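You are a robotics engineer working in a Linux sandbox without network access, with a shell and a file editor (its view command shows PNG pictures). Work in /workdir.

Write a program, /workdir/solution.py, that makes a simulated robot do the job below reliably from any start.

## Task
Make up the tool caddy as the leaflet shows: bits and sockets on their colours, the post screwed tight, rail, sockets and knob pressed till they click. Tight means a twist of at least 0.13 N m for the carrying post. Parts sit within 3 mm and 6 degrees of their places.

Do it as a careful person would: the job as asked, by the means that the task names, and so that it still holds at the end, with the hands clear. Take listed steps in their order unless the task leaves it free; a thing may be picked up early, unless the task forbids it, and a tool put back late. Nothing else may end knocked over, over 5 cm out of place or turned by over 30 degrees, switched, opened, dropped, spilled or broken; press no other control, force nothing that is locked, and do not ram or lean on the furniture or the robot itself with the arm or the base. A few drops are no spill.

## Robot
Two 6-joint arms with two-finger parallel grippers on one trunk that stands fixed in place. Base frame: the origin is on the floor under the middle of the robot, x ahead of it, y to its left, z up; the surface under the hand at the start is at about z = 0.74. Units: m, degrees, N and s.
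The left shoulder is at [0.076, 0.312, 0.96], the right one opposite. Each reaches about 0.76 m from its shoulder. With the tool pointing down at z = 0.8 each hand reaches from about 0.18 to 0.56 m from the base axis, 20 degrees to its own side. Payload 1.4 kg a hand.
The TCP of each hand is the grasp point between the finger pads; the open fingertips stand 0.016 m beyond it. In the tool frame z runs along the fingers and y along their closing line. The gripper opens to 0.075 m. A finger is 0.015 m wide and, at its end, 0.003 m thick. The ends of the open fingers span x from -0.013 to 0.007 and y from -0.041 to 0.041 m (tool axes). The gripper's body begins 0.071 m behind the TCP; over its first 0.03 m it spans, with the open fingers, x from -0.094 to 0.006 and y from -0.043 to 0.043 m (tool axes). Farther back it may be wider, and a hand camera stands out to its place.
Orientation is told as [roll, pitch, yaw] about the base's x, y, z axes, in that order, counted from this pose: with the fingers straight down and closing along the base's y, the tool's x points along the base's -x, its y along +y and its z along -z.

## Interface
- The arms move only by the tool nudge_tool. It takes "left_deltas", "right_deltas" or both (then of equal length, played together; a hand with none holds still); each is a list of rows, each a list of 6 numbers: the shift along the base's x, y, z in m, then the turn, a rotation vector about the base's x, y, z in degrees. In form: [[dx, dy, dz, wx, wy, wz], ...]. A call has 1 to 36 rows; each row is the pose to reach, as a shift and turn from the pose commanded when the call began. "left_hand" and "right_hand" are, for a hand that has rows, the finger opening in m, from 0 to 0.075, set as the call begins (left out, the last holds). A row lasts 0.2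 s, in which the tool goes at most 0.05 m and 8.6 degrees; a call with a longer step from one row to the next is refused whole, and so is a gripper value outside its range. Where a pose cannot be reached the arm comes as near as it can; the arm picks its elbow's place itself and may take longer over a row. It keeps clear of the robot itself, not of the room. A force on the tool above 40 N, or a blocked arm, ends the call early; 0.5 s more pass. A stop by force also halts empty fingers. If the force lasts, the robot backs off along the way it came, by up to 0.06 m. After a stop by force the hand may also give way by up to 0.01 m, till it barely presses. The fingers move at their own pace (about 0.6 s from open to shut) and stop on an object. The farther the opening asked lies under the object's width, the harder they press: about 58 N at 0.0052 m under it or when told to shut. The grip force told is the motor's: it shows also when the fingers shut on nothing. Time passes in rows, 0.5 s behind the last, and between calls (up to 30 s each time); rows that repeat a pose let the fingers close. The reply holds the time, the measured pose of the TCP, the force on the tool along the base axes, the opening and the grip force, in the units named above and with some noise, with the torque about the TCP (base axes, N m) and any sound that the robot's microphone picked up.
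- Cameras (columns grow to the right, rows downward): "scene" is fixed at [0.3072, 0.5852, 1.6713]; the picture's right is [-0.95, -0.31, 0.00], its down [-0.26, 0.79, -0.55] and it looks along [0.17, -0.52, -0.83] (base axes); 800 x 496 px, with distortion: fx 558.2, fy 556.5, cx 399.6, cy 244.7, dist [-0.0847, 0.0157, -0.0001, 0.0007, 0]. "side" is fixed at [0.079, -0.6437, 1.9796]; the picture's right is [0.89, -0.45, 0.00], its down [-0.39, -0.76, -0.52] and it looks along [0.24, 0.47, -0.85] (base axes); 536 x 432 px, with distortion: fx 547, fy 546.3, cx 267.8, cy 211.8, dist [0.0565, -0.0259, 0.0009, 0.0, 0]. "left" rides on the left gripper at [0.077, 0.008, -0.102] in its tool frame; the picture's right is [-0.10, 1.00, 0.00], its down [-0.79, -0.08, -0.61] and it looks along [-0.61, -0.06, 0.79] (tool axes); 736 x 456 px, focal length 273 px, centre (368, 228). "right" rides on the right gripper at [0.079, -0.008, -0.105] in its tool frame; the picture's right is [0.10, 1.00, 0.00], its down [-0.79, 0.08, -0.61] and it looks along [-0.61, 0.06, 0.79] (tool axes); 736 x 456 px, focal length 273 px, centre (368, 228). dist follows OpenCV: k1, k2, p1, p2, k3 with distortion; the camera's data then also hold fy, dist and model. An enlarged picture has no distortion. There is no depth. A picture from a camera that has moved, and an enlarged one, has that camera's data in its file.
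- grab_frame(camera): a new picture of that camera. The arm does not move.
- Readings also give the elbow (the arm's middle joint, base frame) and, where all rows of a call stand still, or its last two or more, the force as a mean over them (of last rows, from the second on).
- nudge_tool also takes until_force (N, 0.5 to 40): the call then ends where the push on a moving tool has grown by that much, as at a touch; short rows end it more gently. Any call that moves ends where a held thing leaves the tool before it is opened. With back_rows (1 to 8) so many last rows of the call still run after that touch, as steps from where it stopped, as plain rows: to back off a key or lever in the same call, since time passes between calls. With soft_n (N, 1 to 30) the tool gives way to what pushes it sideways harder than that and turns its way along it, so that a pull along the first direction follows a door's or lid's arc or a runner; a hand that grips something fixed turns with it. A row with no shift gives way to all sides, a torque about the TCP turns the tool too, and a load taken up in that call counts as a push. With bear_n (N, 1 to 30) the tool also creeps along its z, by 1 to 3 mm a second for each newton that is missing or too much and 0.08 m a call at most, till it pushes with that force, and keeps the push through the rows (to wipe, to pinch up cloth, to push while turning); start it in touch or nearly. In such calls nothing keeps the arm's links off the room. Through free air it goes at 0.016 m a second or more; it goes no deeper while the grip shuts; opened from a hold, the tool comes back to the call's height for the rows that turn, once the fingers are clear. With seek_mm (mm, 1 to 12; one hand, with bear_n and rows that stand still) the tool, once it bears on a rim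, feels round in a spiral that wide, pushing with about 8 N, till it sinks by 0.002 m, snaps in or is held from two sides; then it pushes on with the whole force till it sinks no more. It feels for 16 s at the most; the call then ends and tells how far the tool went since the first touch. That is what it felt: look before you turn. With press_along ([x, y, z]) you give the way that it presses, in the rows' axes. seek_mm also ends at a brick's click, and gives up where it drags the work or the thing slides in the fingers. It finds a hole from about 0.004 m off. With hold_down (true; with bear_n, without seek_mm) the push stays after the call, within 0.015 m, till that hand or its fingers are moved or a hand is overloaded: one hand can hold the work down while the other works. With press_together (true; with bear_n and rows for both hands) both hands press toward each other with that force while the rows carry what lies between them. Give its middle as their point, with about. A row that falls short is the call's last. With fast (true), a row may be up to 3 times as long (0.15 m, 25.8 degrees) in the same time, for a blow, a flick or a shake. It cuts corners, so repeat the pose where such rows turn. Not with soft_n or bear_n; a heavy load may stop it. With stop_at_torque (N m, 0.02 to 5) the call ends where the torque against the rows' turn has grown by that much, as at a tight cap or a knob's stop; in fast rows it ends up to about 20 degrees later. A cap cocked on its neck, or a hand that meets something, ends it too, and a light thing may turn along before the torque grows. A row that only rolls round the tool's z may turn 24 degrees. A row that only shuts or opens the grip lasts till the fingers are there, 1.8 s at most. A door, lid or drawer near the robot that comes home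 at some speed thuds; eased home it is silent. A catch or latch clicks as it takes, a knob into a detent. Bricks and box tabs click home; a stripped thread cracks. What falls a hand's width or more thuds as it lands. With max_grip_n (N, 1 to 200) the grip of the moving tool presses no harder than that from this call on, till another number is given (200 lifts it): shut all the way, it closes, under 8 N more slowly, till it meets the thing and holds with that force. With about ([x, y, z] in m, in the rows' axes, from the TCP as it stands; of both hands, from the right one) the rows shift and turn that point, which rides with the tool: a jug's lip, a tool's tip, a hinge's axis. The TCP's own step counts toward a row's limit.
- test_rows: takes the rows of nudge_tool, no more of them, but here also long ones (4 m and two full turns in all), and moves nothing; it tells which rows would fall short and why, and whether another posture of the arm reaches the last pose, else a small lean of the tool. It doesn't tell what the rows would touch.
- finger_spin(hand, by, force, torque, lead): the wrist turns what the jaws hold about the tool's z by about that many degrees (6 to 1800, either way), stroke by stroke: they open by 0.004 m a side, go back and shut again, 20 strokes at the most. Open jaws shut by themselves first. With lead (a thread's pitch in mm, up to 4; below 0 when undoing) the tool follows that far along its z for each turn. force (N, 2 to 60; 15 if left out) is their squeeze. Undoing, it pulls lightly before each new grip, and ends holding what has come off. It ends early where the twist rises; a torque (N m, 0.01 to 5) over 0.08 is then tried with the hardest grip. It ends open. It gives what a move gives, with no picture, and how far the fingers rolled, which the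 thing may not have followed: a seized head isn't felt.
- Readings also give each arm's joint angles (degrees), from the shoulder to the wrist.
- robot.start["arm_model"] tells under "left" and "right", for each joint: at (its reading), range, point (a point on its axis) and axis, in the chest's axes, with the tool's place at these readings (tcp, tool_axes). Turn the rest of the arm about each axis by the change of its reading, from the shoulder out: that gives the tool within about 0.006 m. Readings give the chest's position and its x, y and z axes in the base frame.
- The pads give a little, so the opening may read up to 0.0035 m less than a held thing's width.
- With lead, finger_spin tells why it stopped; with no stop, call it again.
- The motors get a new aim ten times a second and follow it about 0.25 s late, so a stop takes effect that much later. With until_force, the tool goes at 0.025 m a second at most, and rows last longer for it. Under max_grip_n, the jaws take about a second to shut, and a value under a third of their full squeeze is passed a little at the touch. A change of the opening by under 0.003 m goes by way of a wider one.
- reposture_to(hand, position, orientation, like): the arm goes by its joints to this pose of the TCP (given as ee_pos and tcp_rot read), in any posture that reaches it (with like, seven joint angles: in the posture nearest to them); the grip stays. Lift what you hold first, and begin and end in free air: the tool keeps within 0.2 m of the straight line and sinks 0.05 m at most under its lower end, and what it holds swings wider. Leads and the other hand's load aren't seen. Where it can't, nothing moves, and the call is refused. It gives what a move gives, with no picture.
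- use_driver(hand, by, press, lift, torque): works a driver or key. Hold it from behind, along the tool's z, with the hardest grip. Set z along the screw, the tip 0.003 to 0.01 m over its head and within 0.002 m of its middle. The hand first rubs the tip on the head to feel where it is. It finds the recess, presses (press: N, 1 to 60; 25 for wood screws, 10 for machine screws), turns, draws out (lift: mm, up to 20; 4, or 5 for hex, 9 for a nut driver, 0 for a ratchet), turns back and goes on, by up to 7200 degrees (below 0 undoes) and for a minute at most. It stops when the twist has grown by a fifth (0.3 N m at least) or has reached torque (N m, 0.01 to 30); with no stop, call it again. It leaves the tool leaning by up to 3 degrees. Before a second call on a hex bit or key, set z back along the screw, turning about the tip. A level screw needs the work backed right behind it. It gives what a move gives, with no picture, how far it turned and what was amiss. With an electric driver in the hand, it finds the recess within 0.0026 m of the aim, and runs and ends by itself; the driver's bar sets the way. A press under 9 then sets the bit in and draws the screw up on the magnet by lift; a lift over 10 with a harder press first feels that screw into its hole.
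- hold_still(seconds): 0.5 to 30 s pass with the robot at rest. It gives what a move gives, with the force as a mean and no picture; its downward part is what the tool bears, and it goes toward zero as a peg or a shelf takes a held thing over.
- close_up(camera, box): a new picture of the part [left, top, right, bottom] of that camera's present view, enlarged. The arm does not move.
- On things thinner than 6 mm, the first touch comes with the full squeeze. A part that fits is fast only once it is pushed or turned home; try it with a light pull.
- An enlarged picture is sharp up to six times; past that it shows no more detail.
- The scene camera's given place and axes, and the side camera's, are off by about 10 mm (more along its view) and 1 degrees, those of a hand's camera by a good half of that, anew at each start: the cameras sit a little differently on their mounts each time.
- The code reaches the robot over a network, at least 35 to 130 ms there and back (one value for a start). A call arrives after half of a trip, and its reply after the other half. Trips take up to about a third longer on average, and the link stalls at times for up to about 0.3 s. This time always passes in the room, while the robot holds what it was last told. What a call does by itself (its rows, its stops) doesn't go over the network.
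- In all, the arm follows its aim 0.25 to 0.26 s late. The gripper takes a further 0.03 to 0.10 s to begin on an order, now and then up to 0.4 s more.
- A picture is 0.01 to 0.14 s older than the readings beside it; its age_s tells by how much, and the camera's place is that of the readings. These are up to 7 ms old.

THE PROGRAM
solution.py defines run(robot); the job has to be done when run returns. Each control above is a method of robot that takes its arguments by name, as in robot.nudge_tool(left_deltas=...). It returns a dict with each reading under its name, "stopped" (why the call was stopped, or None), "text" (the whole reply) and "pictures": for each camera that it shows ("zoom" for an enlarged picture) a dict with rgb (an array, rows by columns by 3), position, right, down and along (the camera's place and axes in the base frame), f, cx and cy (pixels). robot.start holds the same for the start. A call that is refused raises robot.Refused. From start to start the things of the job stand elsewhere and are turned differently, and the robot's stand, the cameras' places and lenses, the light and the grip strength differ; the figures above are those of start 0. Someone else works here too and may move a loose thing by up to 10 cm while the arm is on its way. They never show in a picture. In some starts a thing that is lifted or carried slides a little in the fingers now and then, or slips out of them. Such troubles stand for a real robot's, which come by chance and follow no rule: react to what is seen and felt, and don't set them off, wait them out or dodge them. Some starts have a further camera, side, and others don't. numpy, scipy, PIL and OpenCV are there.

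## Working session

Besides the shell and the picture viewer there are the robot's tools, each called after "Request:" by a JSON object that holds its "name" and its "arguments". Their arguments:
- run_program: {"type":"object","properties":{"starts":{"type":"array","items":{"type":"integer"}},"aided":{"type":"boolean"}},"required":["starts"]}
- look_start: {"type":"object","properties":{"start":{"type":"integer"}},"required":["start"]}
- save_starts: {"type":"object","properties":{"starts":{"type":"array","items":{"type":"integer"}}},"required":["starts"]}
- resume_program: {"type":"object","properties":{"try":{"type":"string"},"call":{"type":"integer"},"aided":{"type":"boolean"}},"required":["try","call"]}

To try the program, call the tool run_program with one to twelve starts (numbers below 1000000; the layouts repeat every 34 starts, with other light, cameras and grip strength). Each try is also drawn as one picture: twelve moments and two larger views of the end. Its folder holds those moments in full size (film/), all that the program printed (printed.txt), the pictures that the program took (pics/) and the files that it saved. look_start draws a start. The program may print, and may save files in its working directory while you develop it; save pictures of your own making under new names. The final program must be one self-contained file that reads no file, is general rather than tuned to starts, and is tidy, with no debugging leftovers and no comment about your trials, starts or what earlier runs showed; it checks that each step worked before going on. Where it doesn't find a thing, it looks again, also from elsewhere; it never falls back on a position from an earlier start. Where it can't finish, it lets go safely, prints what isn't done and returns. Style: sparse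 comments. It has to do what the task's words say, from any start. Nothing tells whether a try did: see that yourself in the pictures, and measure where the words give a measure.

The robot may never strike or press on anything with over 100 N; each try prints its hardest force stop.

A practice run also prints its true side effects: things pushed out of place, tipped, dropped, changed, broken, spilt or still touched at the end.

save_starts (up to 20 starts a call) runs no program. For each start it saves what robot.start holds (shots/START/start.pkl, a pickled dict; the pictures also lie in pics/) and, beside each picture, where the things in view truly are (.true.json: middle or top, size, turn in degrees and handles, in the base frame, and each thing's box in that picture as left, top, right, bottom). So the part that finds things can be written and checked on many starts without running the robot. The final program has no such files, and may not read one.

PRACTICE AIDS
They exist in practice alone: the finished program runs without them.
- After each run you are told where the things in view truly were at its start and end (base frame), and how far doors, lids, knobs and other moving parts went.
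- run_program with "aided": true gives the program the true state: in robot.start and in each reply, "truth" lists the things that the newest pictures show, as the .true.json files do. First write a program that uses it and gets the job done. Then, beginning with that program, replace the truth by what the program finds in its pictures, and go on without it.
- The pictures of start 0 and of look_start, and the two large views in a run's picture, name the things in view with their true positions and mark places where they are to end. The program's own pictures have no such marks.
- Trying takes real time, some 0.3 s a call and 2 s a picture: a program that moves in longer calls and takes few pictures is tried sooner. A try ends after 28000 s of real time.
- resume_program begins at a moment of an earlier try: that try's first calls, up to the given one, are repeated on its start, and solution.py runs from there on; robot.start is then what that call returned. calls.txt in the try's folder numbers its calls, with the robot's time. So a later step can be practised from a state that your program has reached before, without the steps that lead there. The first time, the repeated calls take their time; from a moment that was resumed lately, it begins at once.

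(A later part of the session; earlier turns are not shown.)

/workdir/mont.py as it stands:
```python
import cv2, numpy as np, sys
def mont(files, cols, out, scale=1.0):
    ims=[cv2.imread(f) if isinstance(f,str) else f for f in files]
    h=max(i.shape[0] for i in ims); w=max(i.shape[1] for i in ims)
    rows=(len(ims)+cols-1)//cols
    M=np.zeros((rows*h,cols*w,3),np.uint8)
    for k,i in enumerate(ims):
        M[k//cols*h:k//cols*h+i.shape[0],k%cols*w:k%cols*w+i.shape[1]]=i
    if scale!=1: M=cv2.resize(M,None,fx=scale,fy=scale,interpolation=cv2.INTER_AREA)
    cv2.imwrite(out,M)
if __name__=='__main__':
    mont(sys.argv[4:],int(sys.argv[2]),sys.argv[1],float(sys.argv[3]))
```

View /workdir/v/m1.png

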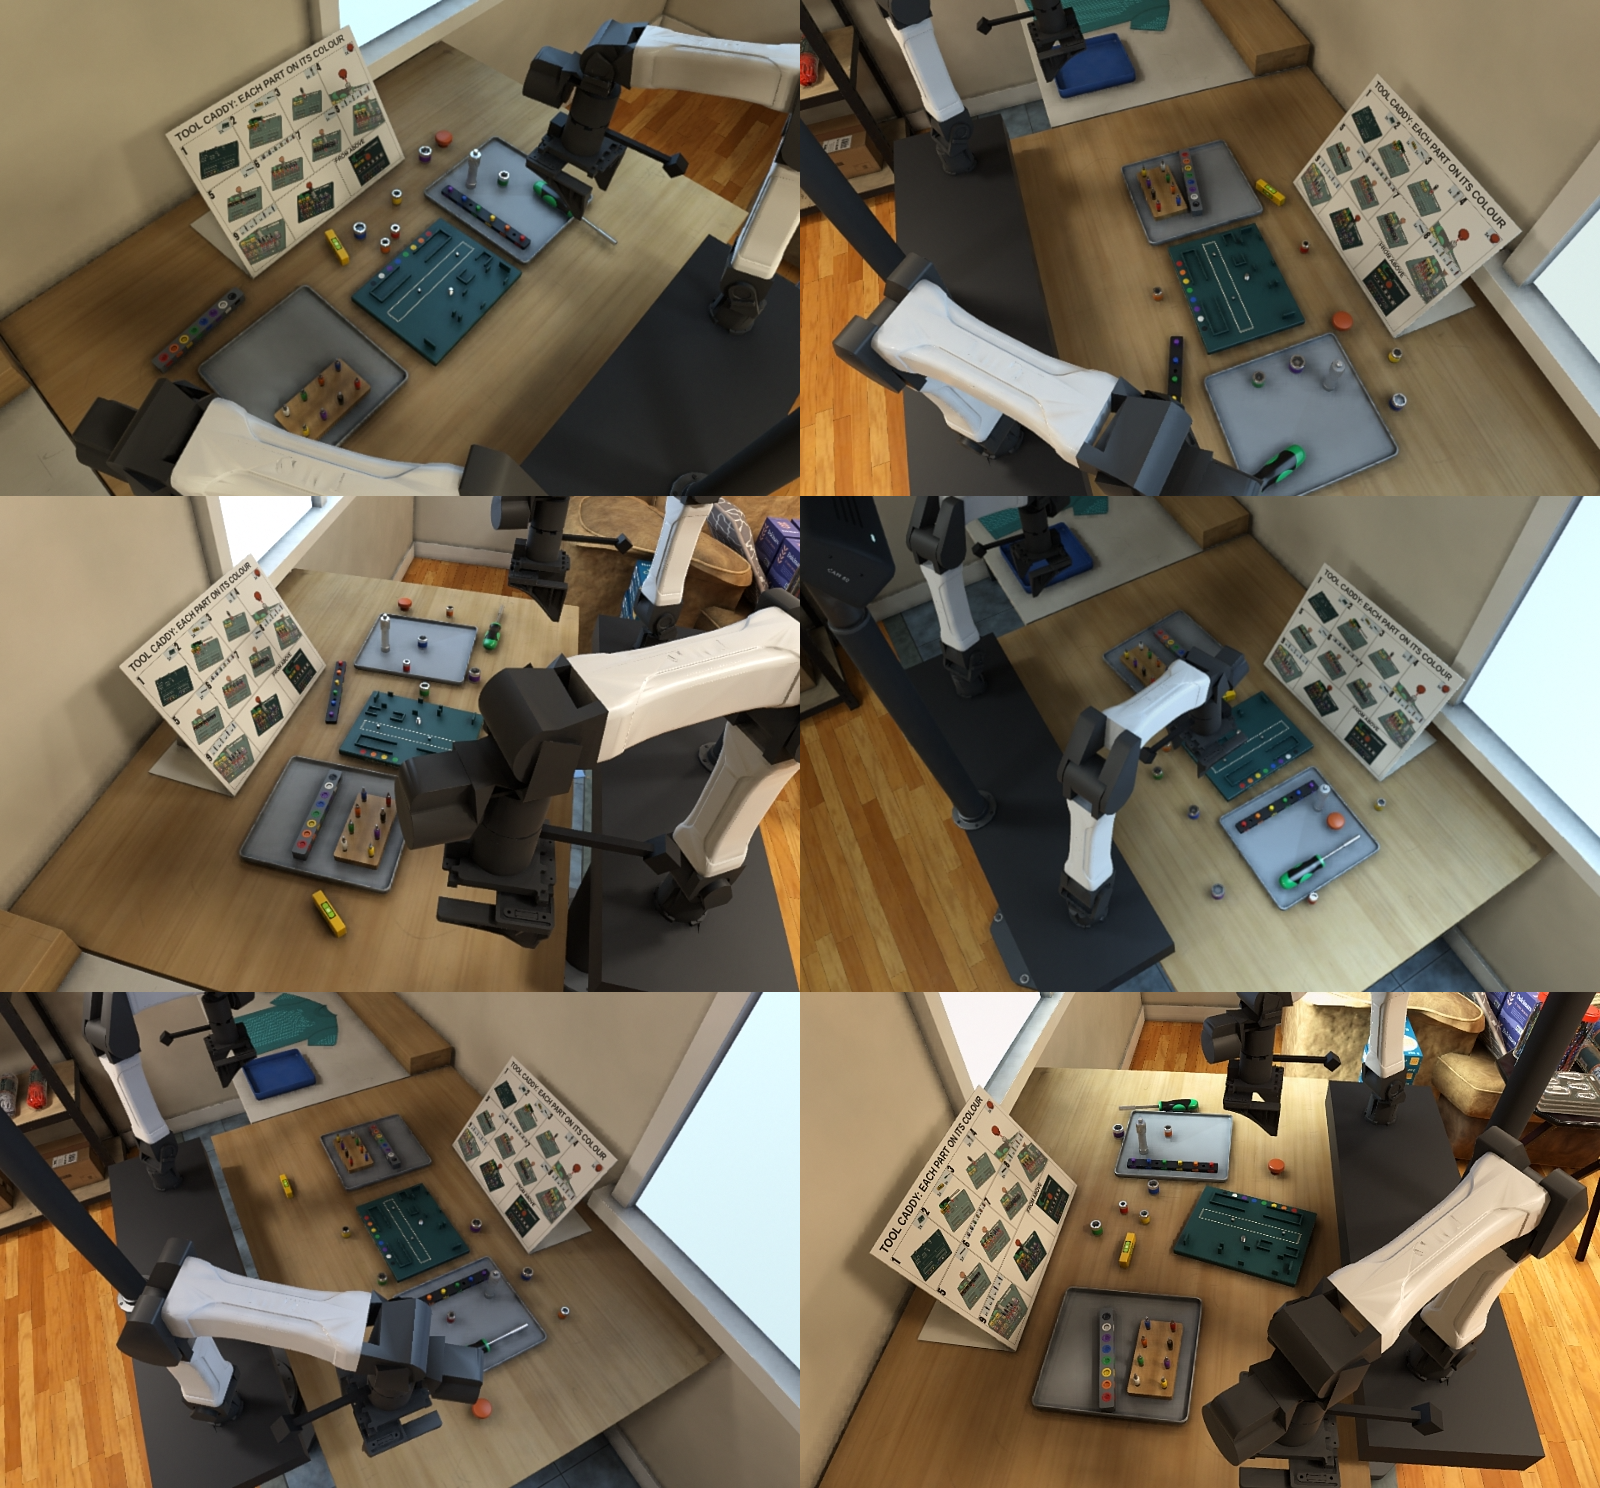

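```bash
cd /workdir; cat > truth.py <<'EOF'
import json, glob, pickle
def truth(s):
    T={}
    for f in glob.glob(f'/workdir/shots/{s}/pics/*.true.json'):
        for t in json.load(open(f))['things']: T[t['name']]=t
    return T
def start(s): return pickle.load(open(f'/workdir/shots/{s}/start.pkl','rb'))
EOF
python3 - <<'EOF'
from truth import *
names=set()
for s in range(34):
    T=truth(s); names|=set(T); S=start(s)
    def f(n): 
        t=T.get(n)
        return '%6.3f %6.3f %4d'%(t['centre'][0],t['centre'][1],t['yaw']) if t else ' '*18
    print(s,'|'.join(f(n) for n in ['caddy base','bit holder','pocket level','bit driver','socket rail']), T['caddy base']['foot_top_z'], S['pictures']['scene']['position'].round(2), 'side' in S['pictures'])
print(names)
EOF
cat > solution.py <<'EOF'
import numpy as np, cv2
def run(robot):
    for b in [[170,70,290,150],[240,40,370,125],[190,140,310,215],[280,100,400,180],[215,190,345,275],[300,135,420,215]]:
        r=robot.close_up(camera='scene',box=b)
    print(r['text'])
EOF
```

```text
0  0.485  0.031  -95| 0.539  0.317   74| 0.711  0.359   67| 0.470 -0.424  -94| 0.518 -0.169    0 [0.74, 0.774] [0.31 0.59 1.67] True
1  0.474 -0.080   92| 0.706  0.271  -84| 0.668 -0.013  162| 0.393 -0.396   85| 0.518 -0.269    0 [0.74, 0.774] [0.11 0.42 1.67] True
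2  0.514 -0.115  -91| 0.526  0.169 -101| 0.682  0.077  112| 0.398 -0.478  104| 0.335 -0.281   69 [0.74, 0.774] [ 0.27 -0.63  1.66] True
3  0.505 -0.041  176| 0.620  0.201  -90| 0.538  0.379  -40| 0.395 -0.482  177| 0.705 -0.136  103 [0.74, 0.774] [0.34 0.73 1.51] True
4  0.550 -0.097    3| 0.557  0.219  -82| 0.568  0.043  -12| 0.518 -0.421  -90| 0.518 -0.269    0 [0.74, 0.774] [ 0.06 -0.69  1.96] True
5  0.568 -0.022  -90| 0.635  0.284  -92| 0.331  0.257  -92| 0.568 -0.371  -90| 0.568 -0.219    0 [0.74, 0.774] [ 0.24 -0.63  1.64] True
6  0.339 -0.029  -15| 0.569  0.279  -79| 0.576  0.039  -93| 0.580 -0.434  -78| 0.518 -0.219    0 [0.74, 0.774] [0.36 0.69 1.58] True
7  0.518 -0.072  -90| 0.317  0.365  -80| 0.685 -0.016  -88| 0.526 -0.414  -88| 0.521 -0.262    2 [0.74, 0.774] [ 0.79 -0.64  1.56] True
8  0.513 -0.176  -91| 0.329 -0.022   98| 0.657  0.152   92| 0.518 -0.521  -90| 0.518 -0.369    0 [0.74, 0.774] [ 0.53 -0.92  1.5 ] True
9  0.474 -0.173  -14| 0.570  0.119  -87| 0.531  0.136   89| 0.518 -0.521  -90| 0.518 -0.369    0 [0.74, 0.774] [0.03 0.38 1.65] True
10  0.519  0.035  -93| 0.546  0.307  -90| 0.601  0.298  -86| 0.315 -0.234  160| 0.518 -0.169    0 [0.74, 0.774] [ 0.82 -0.61  1.53] True
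11  0.513 -0.117  -92| 0.579  0.148  113| 0.709  0.102  -35| 0.419 -0.592  -99| 0.518 -0.319    0 [0.74, 0.774] [ 0.74 -0.75  1.64] True
12  0.516  0.027  -91| 0.548  0.303  -90| 0.680  0.233 -103| 0.260 -0.126   49| 0.518 -0.169    0 [0.74, 0.774] [ 0.35 -0.59  1.65] True
13  0.581 -0.121   82| 0.617  0.178  -90| 0.668  0.256  -92| 0.649 -0.596 -116| 0.568 -0.319    0 [0.74, 0.774] [0.75 0.66 1.48] True
14  0.518 -0.072  -90| 0.539  0.228   96| 0.615  0.284   63| 0.518 -0.421  -90| 0.518 -0.269    0 [0.74, 0.774] [ 0.75 -0.53  1.63] True
15  0.405 -0.109  -17| 0.686  0.075  -91| 0.619  0.227 -107| 0.518 -0.471  -90| 0.518 -0.319    0 [0.74, 0.774] [ 0.63 -0.8   1.54] True
16  0.501 -0.068  -89| 0.294  0.100  -69| 0.723  0.232   75| 0.327 -0.182   12| 0.518 -0.269    0 [0.74, 0.774] [0.26 0.5  1.67] True
17  0.435  0.030  -19| 0.548  0.322   89| 0.609  0.121  -89| 0.518 -0.321  -90| 0.504 -0.158  173 [0.74, 0.774] [0.31 0.65 1.59] True
18  0.568 -0.022  -90| 0.598  0.253  -90| 0.791  0.281  142| 0.568 -0.371  -90| 0.568 -0.219    0 [0.74, 0.774] [0.44 0.64 1.65] True
19  0.477 -0.116  -86| 0.548  0.153  -90| 0.364  0.319 -135| 0.518 -0.471  -90| 0.518 -0.319    0 [0.74, 0.774] [-0.09 -0.74  1.39] True
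20  0.518 -0.072  -90| 0.557  0.231  -99| 0.669 -0.119  -50| 0.288 -0.296   15| 0.518 -0.269    0 [0.74, 0.774] [ 0.64 -1.04  1.8 ] True
21  0.516  0.017  -91| 0.569  0.306  -99| 0.362  0.216  -86| 0.518 -0.321  -90| 0.306  0.091   91 [0.74, 0.774] [ 0.82 -0.86  1.77] True
22  0.506  0.035  -91| 0.580  0.335  -89| 0.349  0.302  126| 0.588 -0.423 -101| 0.521 -0.160    0 [0.74, 0.774] [ 0.7  -0.59  1.6 ] True
23  0.518 -0.122  -90| 0.572  0.178  -85| 0.337  0.152    8| 0.518 -0.471  -90| 0.518 -0.319    0 [0.74, 0.774] [0.21 0.44 1.69] True
24  0.518 -0.122  -90| 0.669  0.050  -86| 0.468  0.334  154| 0.420 -0.536   81| 0.518 -0.319    0 [0.74, 0.774] [ 0.02 -0.99  1.77] True
25  0.488 -0.115  -90| 0.488  0.353  175| 0.612  0.087  -73| 0.466 -0.530  -61| 0.518 -0.319    0 [0.74, 0.774] [ 0.3  -0.73  1.64] True
26  0.568 -0.072  -90| 0.289  0.116  128| 0.408 -0.053  -83| 0.568 -0.421  -90| 0.568 -0.269    0 [0.74, 0.774] [0.27 0.53 1.66] True
27  0.436 -0.091  179| 0.598  0.153  -90| 0.680 -0.074 -106| 0.539 -0.468   97| 0.550 -0.335   -6 [0.74, 0.774] [0.23 0.52 1.66] True
28  0.502 -0.117  -91| 0.312  0.059  114| 0.702  0.240 -146| 0.428 -0.451 -178| 0.518 -0.319    0 [0.74, 0.774] [ 0.17 -0.83  2.  ] True
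29  0.518  0.028  -90| 0.629  0.275   84| 0.541  0.455  161| 0.557 -0.325  -84| 0.524 -0.202   -5 [0.74, 0.774] [0.34 0.76 1.5 ] True
30  0.511 -0.118  -92| 0.569  0.166 -131| 0.547  0.340  118| 0.518 -0.471  -90| 0.358 -0.438   93 [0.74, 0.774] [ 0.85 -0.81  1.44] True
31  0.522  0.035  -87| 0.689  0.382   96| 0.473  0.221 -168| 0.519 -0.321  -90| 0.518 -0.169    0 [0.74, 0.774] [ 0.85 -0.63  1.54] True
32  0.497  0.025  -91| 0.436  0.496    0| 0.351  0.243   31| 0.518 -0.321  -90| 0.518 -0.169    0 [0.74, 0.774] [ 0.1  -0.65  1.94] True
33  0.490  0.026  -88| 0.556  0.351  -91| 0.297  0.178 -150| 0.518 -0.321  -90| 0.518 -0.169    0 [0.74, 0.774] [ 0.65 -0.66  1.59] True
{'blue ringed bit', 'bit driver', 'red ringed bit', 'orange ringed bit', 'red ringed socket', 'black ringed bit', 'purple ringed bit', 'pocket level', 'yellow ringed bit', 'bit holder', 'socket rail', 'white ringed bit', 'green ringed bit', 'yellow ringed socket', 'caddy base', 'orange ringed socket'}
```

Request:
{"name": "run_program", "arguments": {"starts": [1]}}

```text
start 1: the program ran to its end; ended at 1 s after 6 calls; force stops 0; side effects: none; picture: runs/004_start1/film.png
truly, at the start (base frame, m): caddy base middle [0.474, -0.08, 0.757], turned 92.0 degrees; bit holder middle [0.706, 0.271, 0.75], turned -84.0 degrees; red ringed bit middle [0.433, 0.16, 0.769], turned -90.0 degrees; orange ringed bit middle [0.478, 0.196, 0.769], turned -90.0 degrees; yellow ringed bit middle [0.433, 0.268, 0.769], turned -90.0 degrees; green ringed bit middle [0.478, 0.232, 0.769], turned -90.0 degrees; blue ringed bit middle [0.478, 0.16, 0.769], turned -90.0 degrees; purple ringed bit middle [0.433, 0.232, 0.769], turned -90.0 degrees; white ringed bit middle [0.478,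 0.268, 0.769], turned -90.0 degrees; black ringed bit middle [0.433, 0.196, 0.769], turned -90.0 degrees; pocket level middle [0.668, -0.013, 0.751], turned 162.0 degrees; bit driver middle [0.393, -0.396, 0.757], turned 85.0 degrees; socket rail middle [0.518, -0.269, 0.753], turned 0.0 degrees; red ringed socket middle [0.613, -0.114, 0.754], turned -127.0 degrees; orange ringed socket middle [0.603, -0.076, 0.754], turned 82.0 degrees; yellow ringed socket middle [0.672, -0.18, 0.754], turned -86.0 degrees
truly, at the end (base frame, m): caddy base middle [0.474, -0.08, 0.757], turned 92.0 degrees; bit holder middle [0.706, 0.271, 0.75], turned -84.0 degrees; red ringed bit middle [0.433, 0.16, 0.769], turned -90.0 degrees; orange ringed bit middle [0.478, 0.196, 0.769], turned -90.0 degrees; yellow ringed bit middle [0.433, 0.268, 0.769], turned -90.0 degrees; green ringed bit middle [0.478, 0.232, 0.769], turned -90.0 degrees; blue ringed bit middle [0.478, 0.16, 0.769], turned -90.0 degrees; purple ringed bit middle [0.433, 0.232, 0.769], turned -90.0 degrees; white ringed bit middle [0.478, 0.268, 0.769], turned -90.0 degrees; black ringed bit middle [0.433, 0.196, 0.769], turned -90.0 degrees; pocket level middle [0.668, -0.013, 0.751], turned 162.0 degrees; bit driver middle [0.393, -0.396, 0.757], turned 85.0 degrees; socket rail middle [0.518, -0.269, 0.753], turned 0.0 degrees; red ringed socket middle [0.613, -0.114, 0.754], turned -127.0 degrees; orange ringed socket middle [0.603, -0.076, 0.754], turned 82.0 degrees; yellow ringed socket middle [0.672, -0.18, 0.754], turned -86.0 degrees
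6.18 times; it has an f, cx and cy of its own
```

```bash
cd /workdir; python3 mont.py v/m1.png 2 1 runs/004_start1/pics/00{1,2,3,4,5,6}_zoom.png
```

```text
(no output)
```

View /workdir/v/m1.png

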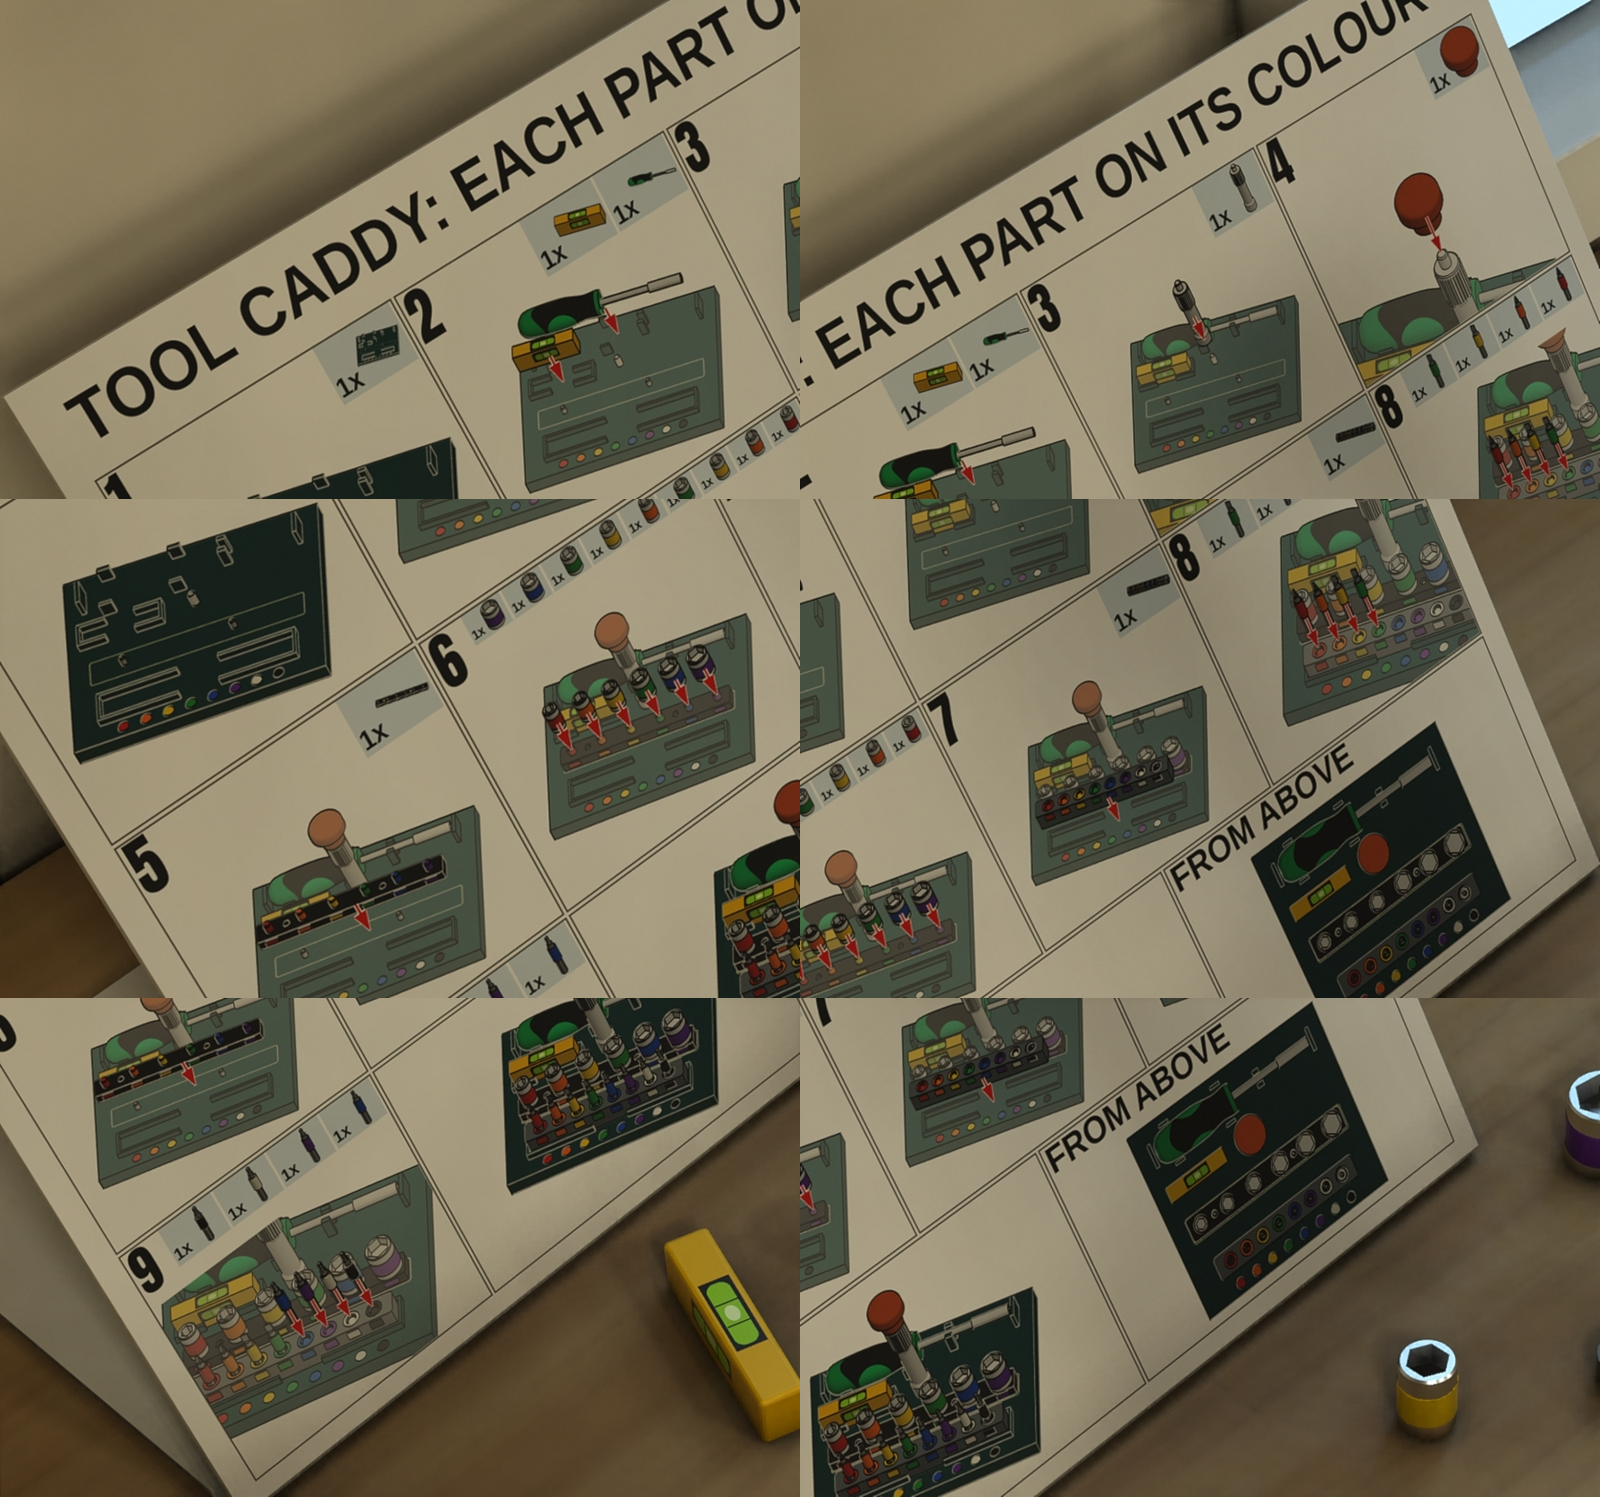

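```bash
cd /workdir; mkdir -p src
cat > solution.py <<'EOF'
import numpy as np, cv2, time, os, sys
def run(robot):
    print(os.getcwd(), os.listdir('.'), os.path.exists('/workdir/mont.py'), os.cpu_count())
    def show(tag,r,t0):
        print('==',tag,'%.2fs'%(time.time()-t0), list(r.get('pictures',{}).keys()), type(r.get('pictures')), r['stopped']); print(r['text'])
    t=time.time(); r=robot.nudge_tool(right_deltas=[[0.01*i,0,-0.01*i,0,0,0] for i in range(1,9)]); show('move',r,t)
    print(r.keys())
    t=time.time(); r=robot.hold_still(seconds=1); show('hold',r,t)
    t=time.time(); r=robot.grab_frame(camera='right'); show('grab',r,t)
    t=time.time(); r=robot.close_up(camera='right',box=[268,150,468,274]); show('zoom',r,t)
    t=time.time(); r=robot.test_rows(right_deltas=[[0.05*i,0,0,0,0,0] for i in range(1,9)]); show('test',r,t)
    t=time.time(); r=robot.reposture_to(hand='right',position=[0.4,-0.1,0.9],orientation=[0,0,60]); show('repost',r,t)
    t=time.time(); r=robot.nudge_tool(right_deltas=[[0,0,0,0,0,0]]*3,right_hand=0.02); show('grip',r,t)
    t=time.time(); r=robot.nudge_tool(right_deltas=[[0.002,0,0,0,0,0]]); show('small',r,t)
    t=time.time(); a=np.random.rand(500,500); [a@a for _ in range(20)]; print('cpu',time.time()-t)
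EOF
```

```text
(no output)
```

Request:
{"name": "run_program", "arguments": {"starts": [34]}}

```text
start 34: the program ran to its end; ended at 8 s after 8 calls; force stops 0; side effects: none; picture: runs/005_start34/film.png
truly, at the start (base frame, m): caddy base middle [0.485, 0.031, 0.757], turned -95.0 degrees; bit holder middle [0.539, 0.317, 0.754], turned 74.0 degrees; red ringed bit middle [0.433, 0.26, 0.769], turned -90.0 degrees; orange ringed bit middle [0.478, 0.296, 0.769], turned -90.0 degrees; yellow ringed bit middle [0.433, 0.368, 0.769], turned -90.0 degrees; green ringed bit middle [0.478, 0.332, 0.769], turned -90.0 degrees; blue ringed bit middle [0.478, 0.26, 0.769], turned -90.0 degrees; purple ringed bit middle [0.433, 0.332, 0.769], turned -90.0 degrees; white ringed bit middle [0.478, 0.368, 0.769], turned -90.0 degrees; black ringed bit middle [0.433, 0.296, 0.769], turned -90.0 degrees; pocket level middle [0.711, 0.359, 0.751], turned 67.0 degrees; bit driver middle [0.47, -0.424, 0.753], turned -94.0 degrees; socket rail middle [0.518, -0.169, 0.753], turned 0.0 degrees; red ringed socket middle [0.466, -0.335, 0.758], turned 93.0 degrees; orange ringed socket middle [0.632, 0.002, 0.754], turned -130.0 degrees; yellow ringed socket middle [0.582, -0.345, 0.758], turned -117.0 degrees
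truly, at the end (base frame, m): caddy base middle [0.485, 0.031, 0.757], turned -95.0 degrees; bit holder middle [0.539, 0.317, 0.754], turned 74.0 degrees; red ringed bit middle [0.433, 0.26, 0.769], turned -90.0 degrees; orange ringed bit middle [0.478, 0.296, 0.769], turned -90.0 degrees; yellow ringed bit middle [0.433, 0.368, 0.769], turned -90.0 degrees; green ringed bit middle [0.478, 0.332, 0.769], turned -90.0 degrees; blue ringed bit middle [0.478, 0.26, 0.769], turned -90.0 degrees; purple ringed bit middle [0.433, 0.332, 0.769], turned -90.0 degrees; white ringed bit middle [0.478, 0.368, 0.769], turned -90.0 degrees; black ringed bit middle [0.433, 0.296, 0.769], turned -90.0 degrees; pocket level middle [0.711, 0.359, 0.751], turned 67.0 degrees; bit driver middle [0.47, -0.424, 0.753], turned -94.0 degrees; socket rail middle [0.518, -0.169, 0.753], turned 0.0 degrees; red ringed socket middle [0.466, -0.335, 0.758], turned 93.0 degrees; orange ringed socket middle [0.632, 0.002, 0.754], turned -130.0 degrees; yellow ringed socket middle [0.582, -0.345, 0.758], turned -117.0 degrees
d 0.0 degrees; no clear posture reaches the last pose from here)
== repost 0.98s [] <class 'dict'> None
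clock: 5.4
left_ee_pos: [0.256, 0.4723, 0.9952]
left_tcp_rot: [0.9, 0.0, 0.1]
left_wrist_force: [-0.4, 0.5, -1.2]
left_wrist_torque: [0.01, 0.0, -0.01]
left_opening: 0.0751
left_grasp_force: 0.0
left_joint angles: [-35.3, 4.6, 0.0, 96.3, 78.5, 90.7, -35.2]
left_elbow: [0.0951, 0.3255, 1.2225]
right_ee_pos: [0.3992, -0.0958, 0.9015]
right_tcp_rot: [0.0, -0.4, 60.3]
right_wrist_force: [-1.1, 0.2, -0.6]
right_wrist_torque: [-0.02, 0.01, 0.02]
right_opening: 0.0751
right_grasp_force: 0.1
right_joint angles: [33.8, 37.9, 0.0, 71.8, 69.9, 89.8, -26.5]
right_elbow: [0.2094, -0.1973, 1.1695]
chest position: [0.0001, 0.0001, 0.9598]
chest axes: [[1.0, 0.0001, 0.0], [-0.0001, 1.0, 0.0], [0.0, 0.0, 1.0]]
== grip 1.79s [] <class 'dict'> None
clock: 7.0
left_ee_pos: [0.2558, 0.4725, 0.9952]
left_tcp_rot: [0.9, 0.0, 0.2]
left_wrist_force: [0.2, -0.5, -0.7]
left_mean force: [-0.07, -0.02, 0.14]
left_wrist_torque: [-0.02, -0.04, 0.0]
left_opening: 0.0751
left_grasp_force: 0.1
left_joint angles: [-35.4, 4.6, 0.0, 96.3, 78.5, 90.7, -35.2]
left_elbow: [0.0951, 0.3255, 1.2225]
right_ee_pos: [0.3999, -0.098, 0.9016]
right_tcp_rot: [0.0, -0.3, 60.0]
right_wrist_force: [-1.0, -0.6, -0.5]
right_mean force: [-0.65, 0.09, -0.08]
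right_wrist_torque: [0.04, 0.0, -0.01]
right_opening: 0.02
right_grasp_force: 0.0
right_joint angles: [33.5, 37.9, 0.0, 71.8, 70.0, 89.8, -26.5]
right_elbow: [0.2131, -0.1966, 1.1724]
right joints allow a turn about the tool's z of: [150.0, -90.0]
chest position: [0.0001, -0.0, 0.9598]
chest axes: [[1.0, 0.0, 0.0], [0.0, 1.0, 0.0], [0.0, 0.0, 1.0]]
== small 0.68s [] <class 'dict'> None
clock: 7.7
left_ee_pos: [0.2558, 0.4725, 0.9952]
left_tcp_rot: [0.9, 0.0, 0.2]
left_wrist_force: [-0.3, -0.3, 0.0]
left_wrist_torque: [-0.05, -0.06, -0.03]
left_opening: 0.0751
left_grasp_force: 0.0
left_joint angles: [-35.4, 4.6, 0.0, 96.3, 78.5, 90.7, -35.2]
left_elbow: [0.0951, 0.3255, 1.2225]
right_ee_pos: [0.4019, -0.0979, 0.9014]
right_tcp_rot: [0.1, -0.3, 60.0]
right_wrist_force: [3.4, 2.5, -0.1]
right_wrist_torque: [-0.06, 0.05, -0.03]
right_opening: 0.02
right_grasp_force: 0.0
right_joint angles: [33.3, 38.4, 0.0, 71.0, 70.4, 89.7, -26.7]
right_elbow: [0.2156, -0.2013, 1.1696]
right joints allow a turn about the tool's z of: [150.0, -90.0]
chest position: [0.0001, -0.0, 0.9598]
chest axes: [[1.0, 0.0, 0.0], [0.0, 1.0, 0.0], [0.0, 0.0, 1.0]]
cpu 0.18876051902770996
```

```bash
cd /workdir; d=$(ls -d runs/*start34); grep -v '^left_' $d/printed.txt; ls $d/pics; cat $d/calls.txt
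```

```text
/workdir/runs/005_start34 ['.link', 'solution.py', 'printed.txt', 'pics'] True 2
== move 1.51s [] <class 'dict'> None
clock: 2.2
right_ee_pos: [0.3462, -0.4522, 0.938]
right_tcp_rot: [-0.7, -0.1, -0.1]
right_wrist_force: [-1.7, 1.0, -0.6]
right_wrist_torque: [0.03, -0.01, 0.01]
right_opening: 0.0751
right_grasp_force: 0.0
right_joint angles: [-24.5, 20.2, 0.0, 90.2, 69.1, 90.6, -24.4]
right_elbow: [0.1593, -0.3469, 1.2088]
right joints allow a turn about the tool's z of: [150.0, -90.0]
chest position: [0.0001, -0.0, 0.9598]
chest axes: [[1.0, 0.0, 0.0], [0.0, 1.0, 0.0], [0.0, 0.0, 1.0]]
dict_keys(['stopped', 'text', 'clock', 'left_ee_pos', 'left_tcp_rot', 'left_wrist_force', 'left_wrist_torque', 'left_opening', 'left_grasp_force', 'left_joint angles', 'left_elbow', 'right_ee_pos', 'right_tcp_rot', 'right_wrist_force', 'right_wrist_torque', 'right_opening', 'right_grasp_force', 'right_joint angles', 'right_elbow', "right joints allow a turn about the tool's z of", 'chest position', 'chest axes', 'pictures'])
== hold 1.17s [] <class 'dict'> None
clock: 3.8
right_ee_pos: [0.3461, -0.4523, 0.9381]
right_tcp_rot: [-0.7, -0.1, -0.1]
right_wrist_force: [-0.8, 0.8, -0.7]
right_mean force: [-0.89, 0.22, -0.34]
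right_wrist_torque: [0.01, 0.02, 0.01]
right_opening: 0.0751
right_grasp_force: 0.1
right_joint angles: [-24.5, 20.2, 0.0, 90.2, 69.2, 90.6, -24.4]
right_elbow: [0.1593, -0.3469, 1.2088]
chest position: [0.0001, -0.0, 0.9598]
chest axes: [[1.0, 0.0, 0.0], [0.0, 1.0, 0.0], [0.0, 0.0, 1.0]]
== grab 1.45s ['right'] <class 'dict'> None
taken
== zoom 1.02s ['zoom'] <class 'dict'> None
3.68 times; it has an f, cx and cy of its own
== test 0.26s [] <class 'dict'> None
right hand would fall short: row 3, 4, 5, 6, 7, 8 (row 3: joint 4 at its end (1 is at the shoulder); short by 0.03 m and 0.0 degrees; no clear posture reaches the last pose from here)
== repost 0.98s [] <class 'dict'> None
clock: 5.4
right_ee_pos: [0.3992, -0.0958, 0.9015]
right_tcp_rot: [0.0, -0.4, 60.3]
right_wrist_force: [-1.1, 0.2, -0.6]
right_wrist_torque: [-0.02, 0.01, 0.02]
right_opening: 0.0751
right_grasp_force: 0.1
right_joint angles: [33.8, 37.9, 0.0, 71.8, 69.9, 89.8, -26.5]
right_elbow: [0.2094, -0.1973, 1.1695]
chest position: [0.0001, 0.0001, 0.9598]
chest axes: [[1.0, 0.0001, 0.0], [-0.0001, 1.0, 0.0], [0.0, 0.0, 1.0]]
== grip 1.79s [] <class 'dict'> None
clock: 7.0
right_ee_pos: [0.3999, -0.098, 0.9016]
right_tcp_rot: [0.0, -0.3, 60.0]
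right_wrist_force: [-1.0, -0.6, -0.5]
right_mean force: [-0.65, 0.09, -0.08]
right_wrist_torque: [0.04, 0.0, -0.01]
right_opening: 0.02
right_grasp_force: 0.0
right_joint angles: [33.5, 37.9, 0.0, 71.8, 70.0, 89.8, -26.5]
right_elbow: [0.2131, -0.1966, 1.1724]
right joints allow a turn about the tool's z of: [150.0, -90.0]
chest position: [0.0001, -0.0, 0.9598]
chest axes: [[1.0, 0.0, 0.0], [0.0, 1.0, 0.0], [0.0, 0.0, 1.0]]
== small 0.68s [] <class 'dict'> None
clock: 7.7
right_ee_pos: [0.4019, -0.0979, 0.9014]
right_tcp_rot: [0.1, -0.3, 60.0]
right_wrist_force: [3.4, 2.5, -0.1]
right_wrist_torque: [-0.06, 0.05, -0.03]
right_opening: 0.02
right_grasp_force: 0.0
right_joint angles: [33.3, 38.4, 0.0, 71.0, 70.4, 89.7, -26.7]
right_elbow: [0.2156, -0.2013, 1.1696]
right joints allow a turn about the tool's z of: [150.0, -90.0]
chest position: [0.0001, -0.0, 0.9598]
chest axes: [[1.0, 0.0, 0.0], [0.0, 1.0, 0.0], [0.0, 0.0, 1.0]]
cpu 0.18876051902770996
000_left.json
000_left.png
000_right.json
000_right.png
000_scene.json
000_scene.png
000_side.json
000_side.png
003_right.json
003_right.png
004_zoom.json
004_zoom.png
1 2.2 s nudge_tool
2 3.8 s hold_still
3 3.8 s grab_frame
4 3.9 s close_up
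5 4.0 s test_rows
6 5.4 s reposture_to
7 7.0 s nudge_tool
8 7.7 s nudge_tool
```

```bash
cd /workdir; cat > src/kin0.py <<'EOF'
import numpy as np
from scipy.spatial.transform import Rotation as Rot
R0=np.diag([-1.,1,-1])
def rv(v): return Rot.from_rotvec(v).as_matrix()
def T_of(R,p):
    T=np.eye(4); T[:3,:3]=R; T[:3,3]=p; return T
def pose(r,h): return T_of(Rot.from_euler('xyz',r[h+'_tcp_rot'],degrees=True).as_matrix()@R0, r[h+'_ee_pos'])
def rpy(T): return Rot.from_matrix(T[:3,:3]@R0).as_euler('xyz',degrees=True)
def fk_model(m,q):
    T=np.eye(4)
    for a,p,ax,x in zip(m['at'],m['point'],m['axis'],q):
        ax=np.array(ax,float)
        if not ax.any(): continue
        R=rv(ax/np.linalg.norm(ax)*np.radians(x-a)); T=T@T_of(R,np.array(p)-R@p)
    return T@T_of(np.array(m['tool_axes']).T,m['tcp'])
EOF
python3 - <<'EOF'
import sys; sys.path.insert(0,'src')
from kin0 import *
from truth import *
np.set_printoptions(precision=4,suppress=True,linewidth=150)
for h in ['left','right']:
    out=[]
    for s in range(34):
        S=start(s); m=S['arm_model'][h]
        q0=[0,0,0,90,90,90,0]
        T=np.eye(4); P=[];A=[]
        for a,p,ax,x in zip(m['at'],m['point'],m['axis'],q0):
            ax=np.array(ax,float)
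            if not ax.any(): continue
            P.append(T[:3,:3]@p+T[:3,3]);A.append(T[:3,:3]@ax)
            R=rv(ax/np.linalg.norm(ax)*np.radians(x-a)); T=T@T_of(R,np.array(p)-R@p)
        T=T@T_of(np.array(m['tool_axes']).T,m['tcp'])
        pic=S['pictures'][h]; C=T_of(np.array([pic['right'],pic['down'],pic['along']]).T,pic['position'])
        X=np.linalg.inv(pose(S,h))@C
        out.append(np.r_[np.ravel(P),np.ravel(A),T[:3,3],T[:3,:3].T.ravel(),S['chest position'],X[:3,3],X[:3,:3].T.ravel(),pic['f'],pic['cx'],pic['cy']])
    out=np.array(out); print(h); print(np.c_[out.mean(0).reshape(-1,3),out.std(0).reshape(-1,3)])
print([round(start(s)['pictures']['left']['f']) for s in range(34)], start(3)['pictures']['left'].keys())
print([start(s)['pictures']['scene']['rgb'].shape for s in range(5)])
for s in range(0,34,4): print(start(s)['left_ee_pos'],start(s)['right_ee_pos'],start(s)['left_tcp_rot'])
EOF
```

```text
left
[[  0.06     0.3     -0.0409   0.       0.       0.    ]
 [  0.08     0.3     -0.       0.       0.       0.    ]
 [  0.08     0.3      0.264    0.       0.       0.    ]
 [  0.325    0.3      0.324    0.       0.       0.    ]
 [  0.3645   0.3      0.25     0.       0.       0.    ]
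 [  0.325    0.3      0.2147   0.       0.       0.    ]
 [  0.       0.      -1.       0.       0.       0.    ]
 [  0.       1.       0.       0.0001   0.       0.    ]
 [  0.       1.      -0.       0.0001   0.       0.    ]
 [  0.       1.       0.       0.0001   0.       0.    ]
 [  1.      -0.      -0.       0.       0.       0.0001]
 [  0.      -0.       1.       0.0001   0.0001   0.    ]
 [  0.281    0.3      0.0837   0.       0.       0.    ]
 [ -1.       0.      -0.       0.       0.0001   0.0001]
 [  0.       1.       0.       0.0001   0.       0.0001]
 [ -0.       0.      -1.       0.0001   0.0001   0.    ]
 [ -0.       0.       0.96     0.0001   0.0001   0.0001]
 [  0.0791   0.0078  -0.1034   0.0005   0.0002   0.0006]
 [ -0.0973   0.9953   0.0002   0.0008   0.0001   0.001 ]
 [ -0.7871  -0.0768  -0.612    0.0007   0.0009   0.0009]
 [ -0.6091  -0.0597   0.7908   0.0009   0.001    0.0007]
 [272.8    368.     228.       0.       0.       0.    ]]
right
[[  0.06    -0.3     -0.0409   0.       0.       0.    ]
 [  0.08    -0.3     -0.       0.       0.       0.    ]
 [  0.08    -0.3      0.264    0.       0.       0.    ]
 [  0.325   -0.3      0.324    0.       0.       0.    ]
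 [  0.3645  -0.3      0.25     0.       0.       0.    ]
 [  0.325   -0.3      0.2147   0.       0.       0.    ]
 [  0.       0.       1.       0.       0.       0.    ]
 [ -0.       1.       0.       0.0001   0.       0.    ]
 [ -0.       1.      -0.       0.0001   0.       0.    ]
 [ -0.       1.      -0.       0.0001   0.       0.    ]
 [ -1.      -0.      -0.       0.       0.0001   0.0001]
 [  0.      -0.      -1.       0.0001   0.0001   0.    ]
 [  0.281   -0.3      0.0837   0.       0.       0.    ]
 [ -1.      -0.      -0.       0.       0.0001   0.0001]
 [ -0.       1.      -0.       0.0001   0.       0.0001]
 [  0.      -0.      -1.       0.0001   0.0001   0.    ]
 [ -0.       0.       0.96     0.0001   0.0001   0.0001]
 [  0.0791  -0.0078  -0.1052   0.0003   0.0002   0.0003]
 [  0.0978   0.9952  -0.0001   0.0009   0.0001   0.0011]
 [ -0.7871   0.0773  -0.612    0.0006   0.0011   0.0008]
 [ -0.609    0.0599   0.7909   0.0008   0.001    0.0006]
 [272.8    368.     228.       0.       0.       0.    ]]
[273, 273, 273, 273, 273, 273, 273, 273, 273, 273, 273, 273, 273, 273, 273, 273, 273, 273, 273, 273, 273, 273, 273, 273, 273, 273, 273, 273, 273, 273, 273, 273, 273, 273] dict_keys(['position', 'right', 'down', 'along', 'f', 'cx', 'cy', 'age_s', 'rgb'])
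[(496, 800, 3), (496, 800, 3), (496, 800, 3), (496, 800, 3), (496, 800, 3)]
[0.2563, 0.4726, 1.0078] [0.3139, -0.1127, 0.9594] [0.9, -0.1, 0.2]
[0.2776, 0.4431, 0.9592] [0.3511, -0.1768, 0.96] [0.7, 0.3, 0.0]
[0.3059, 0.3902, 0.9585] [0.2863, -0.2711, 0.9599] [0.8, -0.1, 0.2]
[0.3037, 0.1377, 0.96] [0.2624, -0.4668, 0.958] [-0.2, 0.0, -0.1]
[0.2859, 0.4236, 0.9565] [0.3178, -0.2341, 1.0193] [0.8, 0.3, 0.1]
[0.3252, 0.0804, 0.9594] [0.348, -0.1856, 0.9591] [0.3, 0.0, 0.0]
[0.2963, 0.4066, 0.9594] [0.332, -0.2132, 0.9598] [0.9, 0.2, 0.2]
[0.2903, 0.4178, 0.9569] [0.3639, -0.2516, 0.9597] [0.7, 0.1, 0.0]
[0.247, 0.4824, 1.0257] [0.3157, -0.1105, 0.9598] [1.1, -0.1, 0.4]
```

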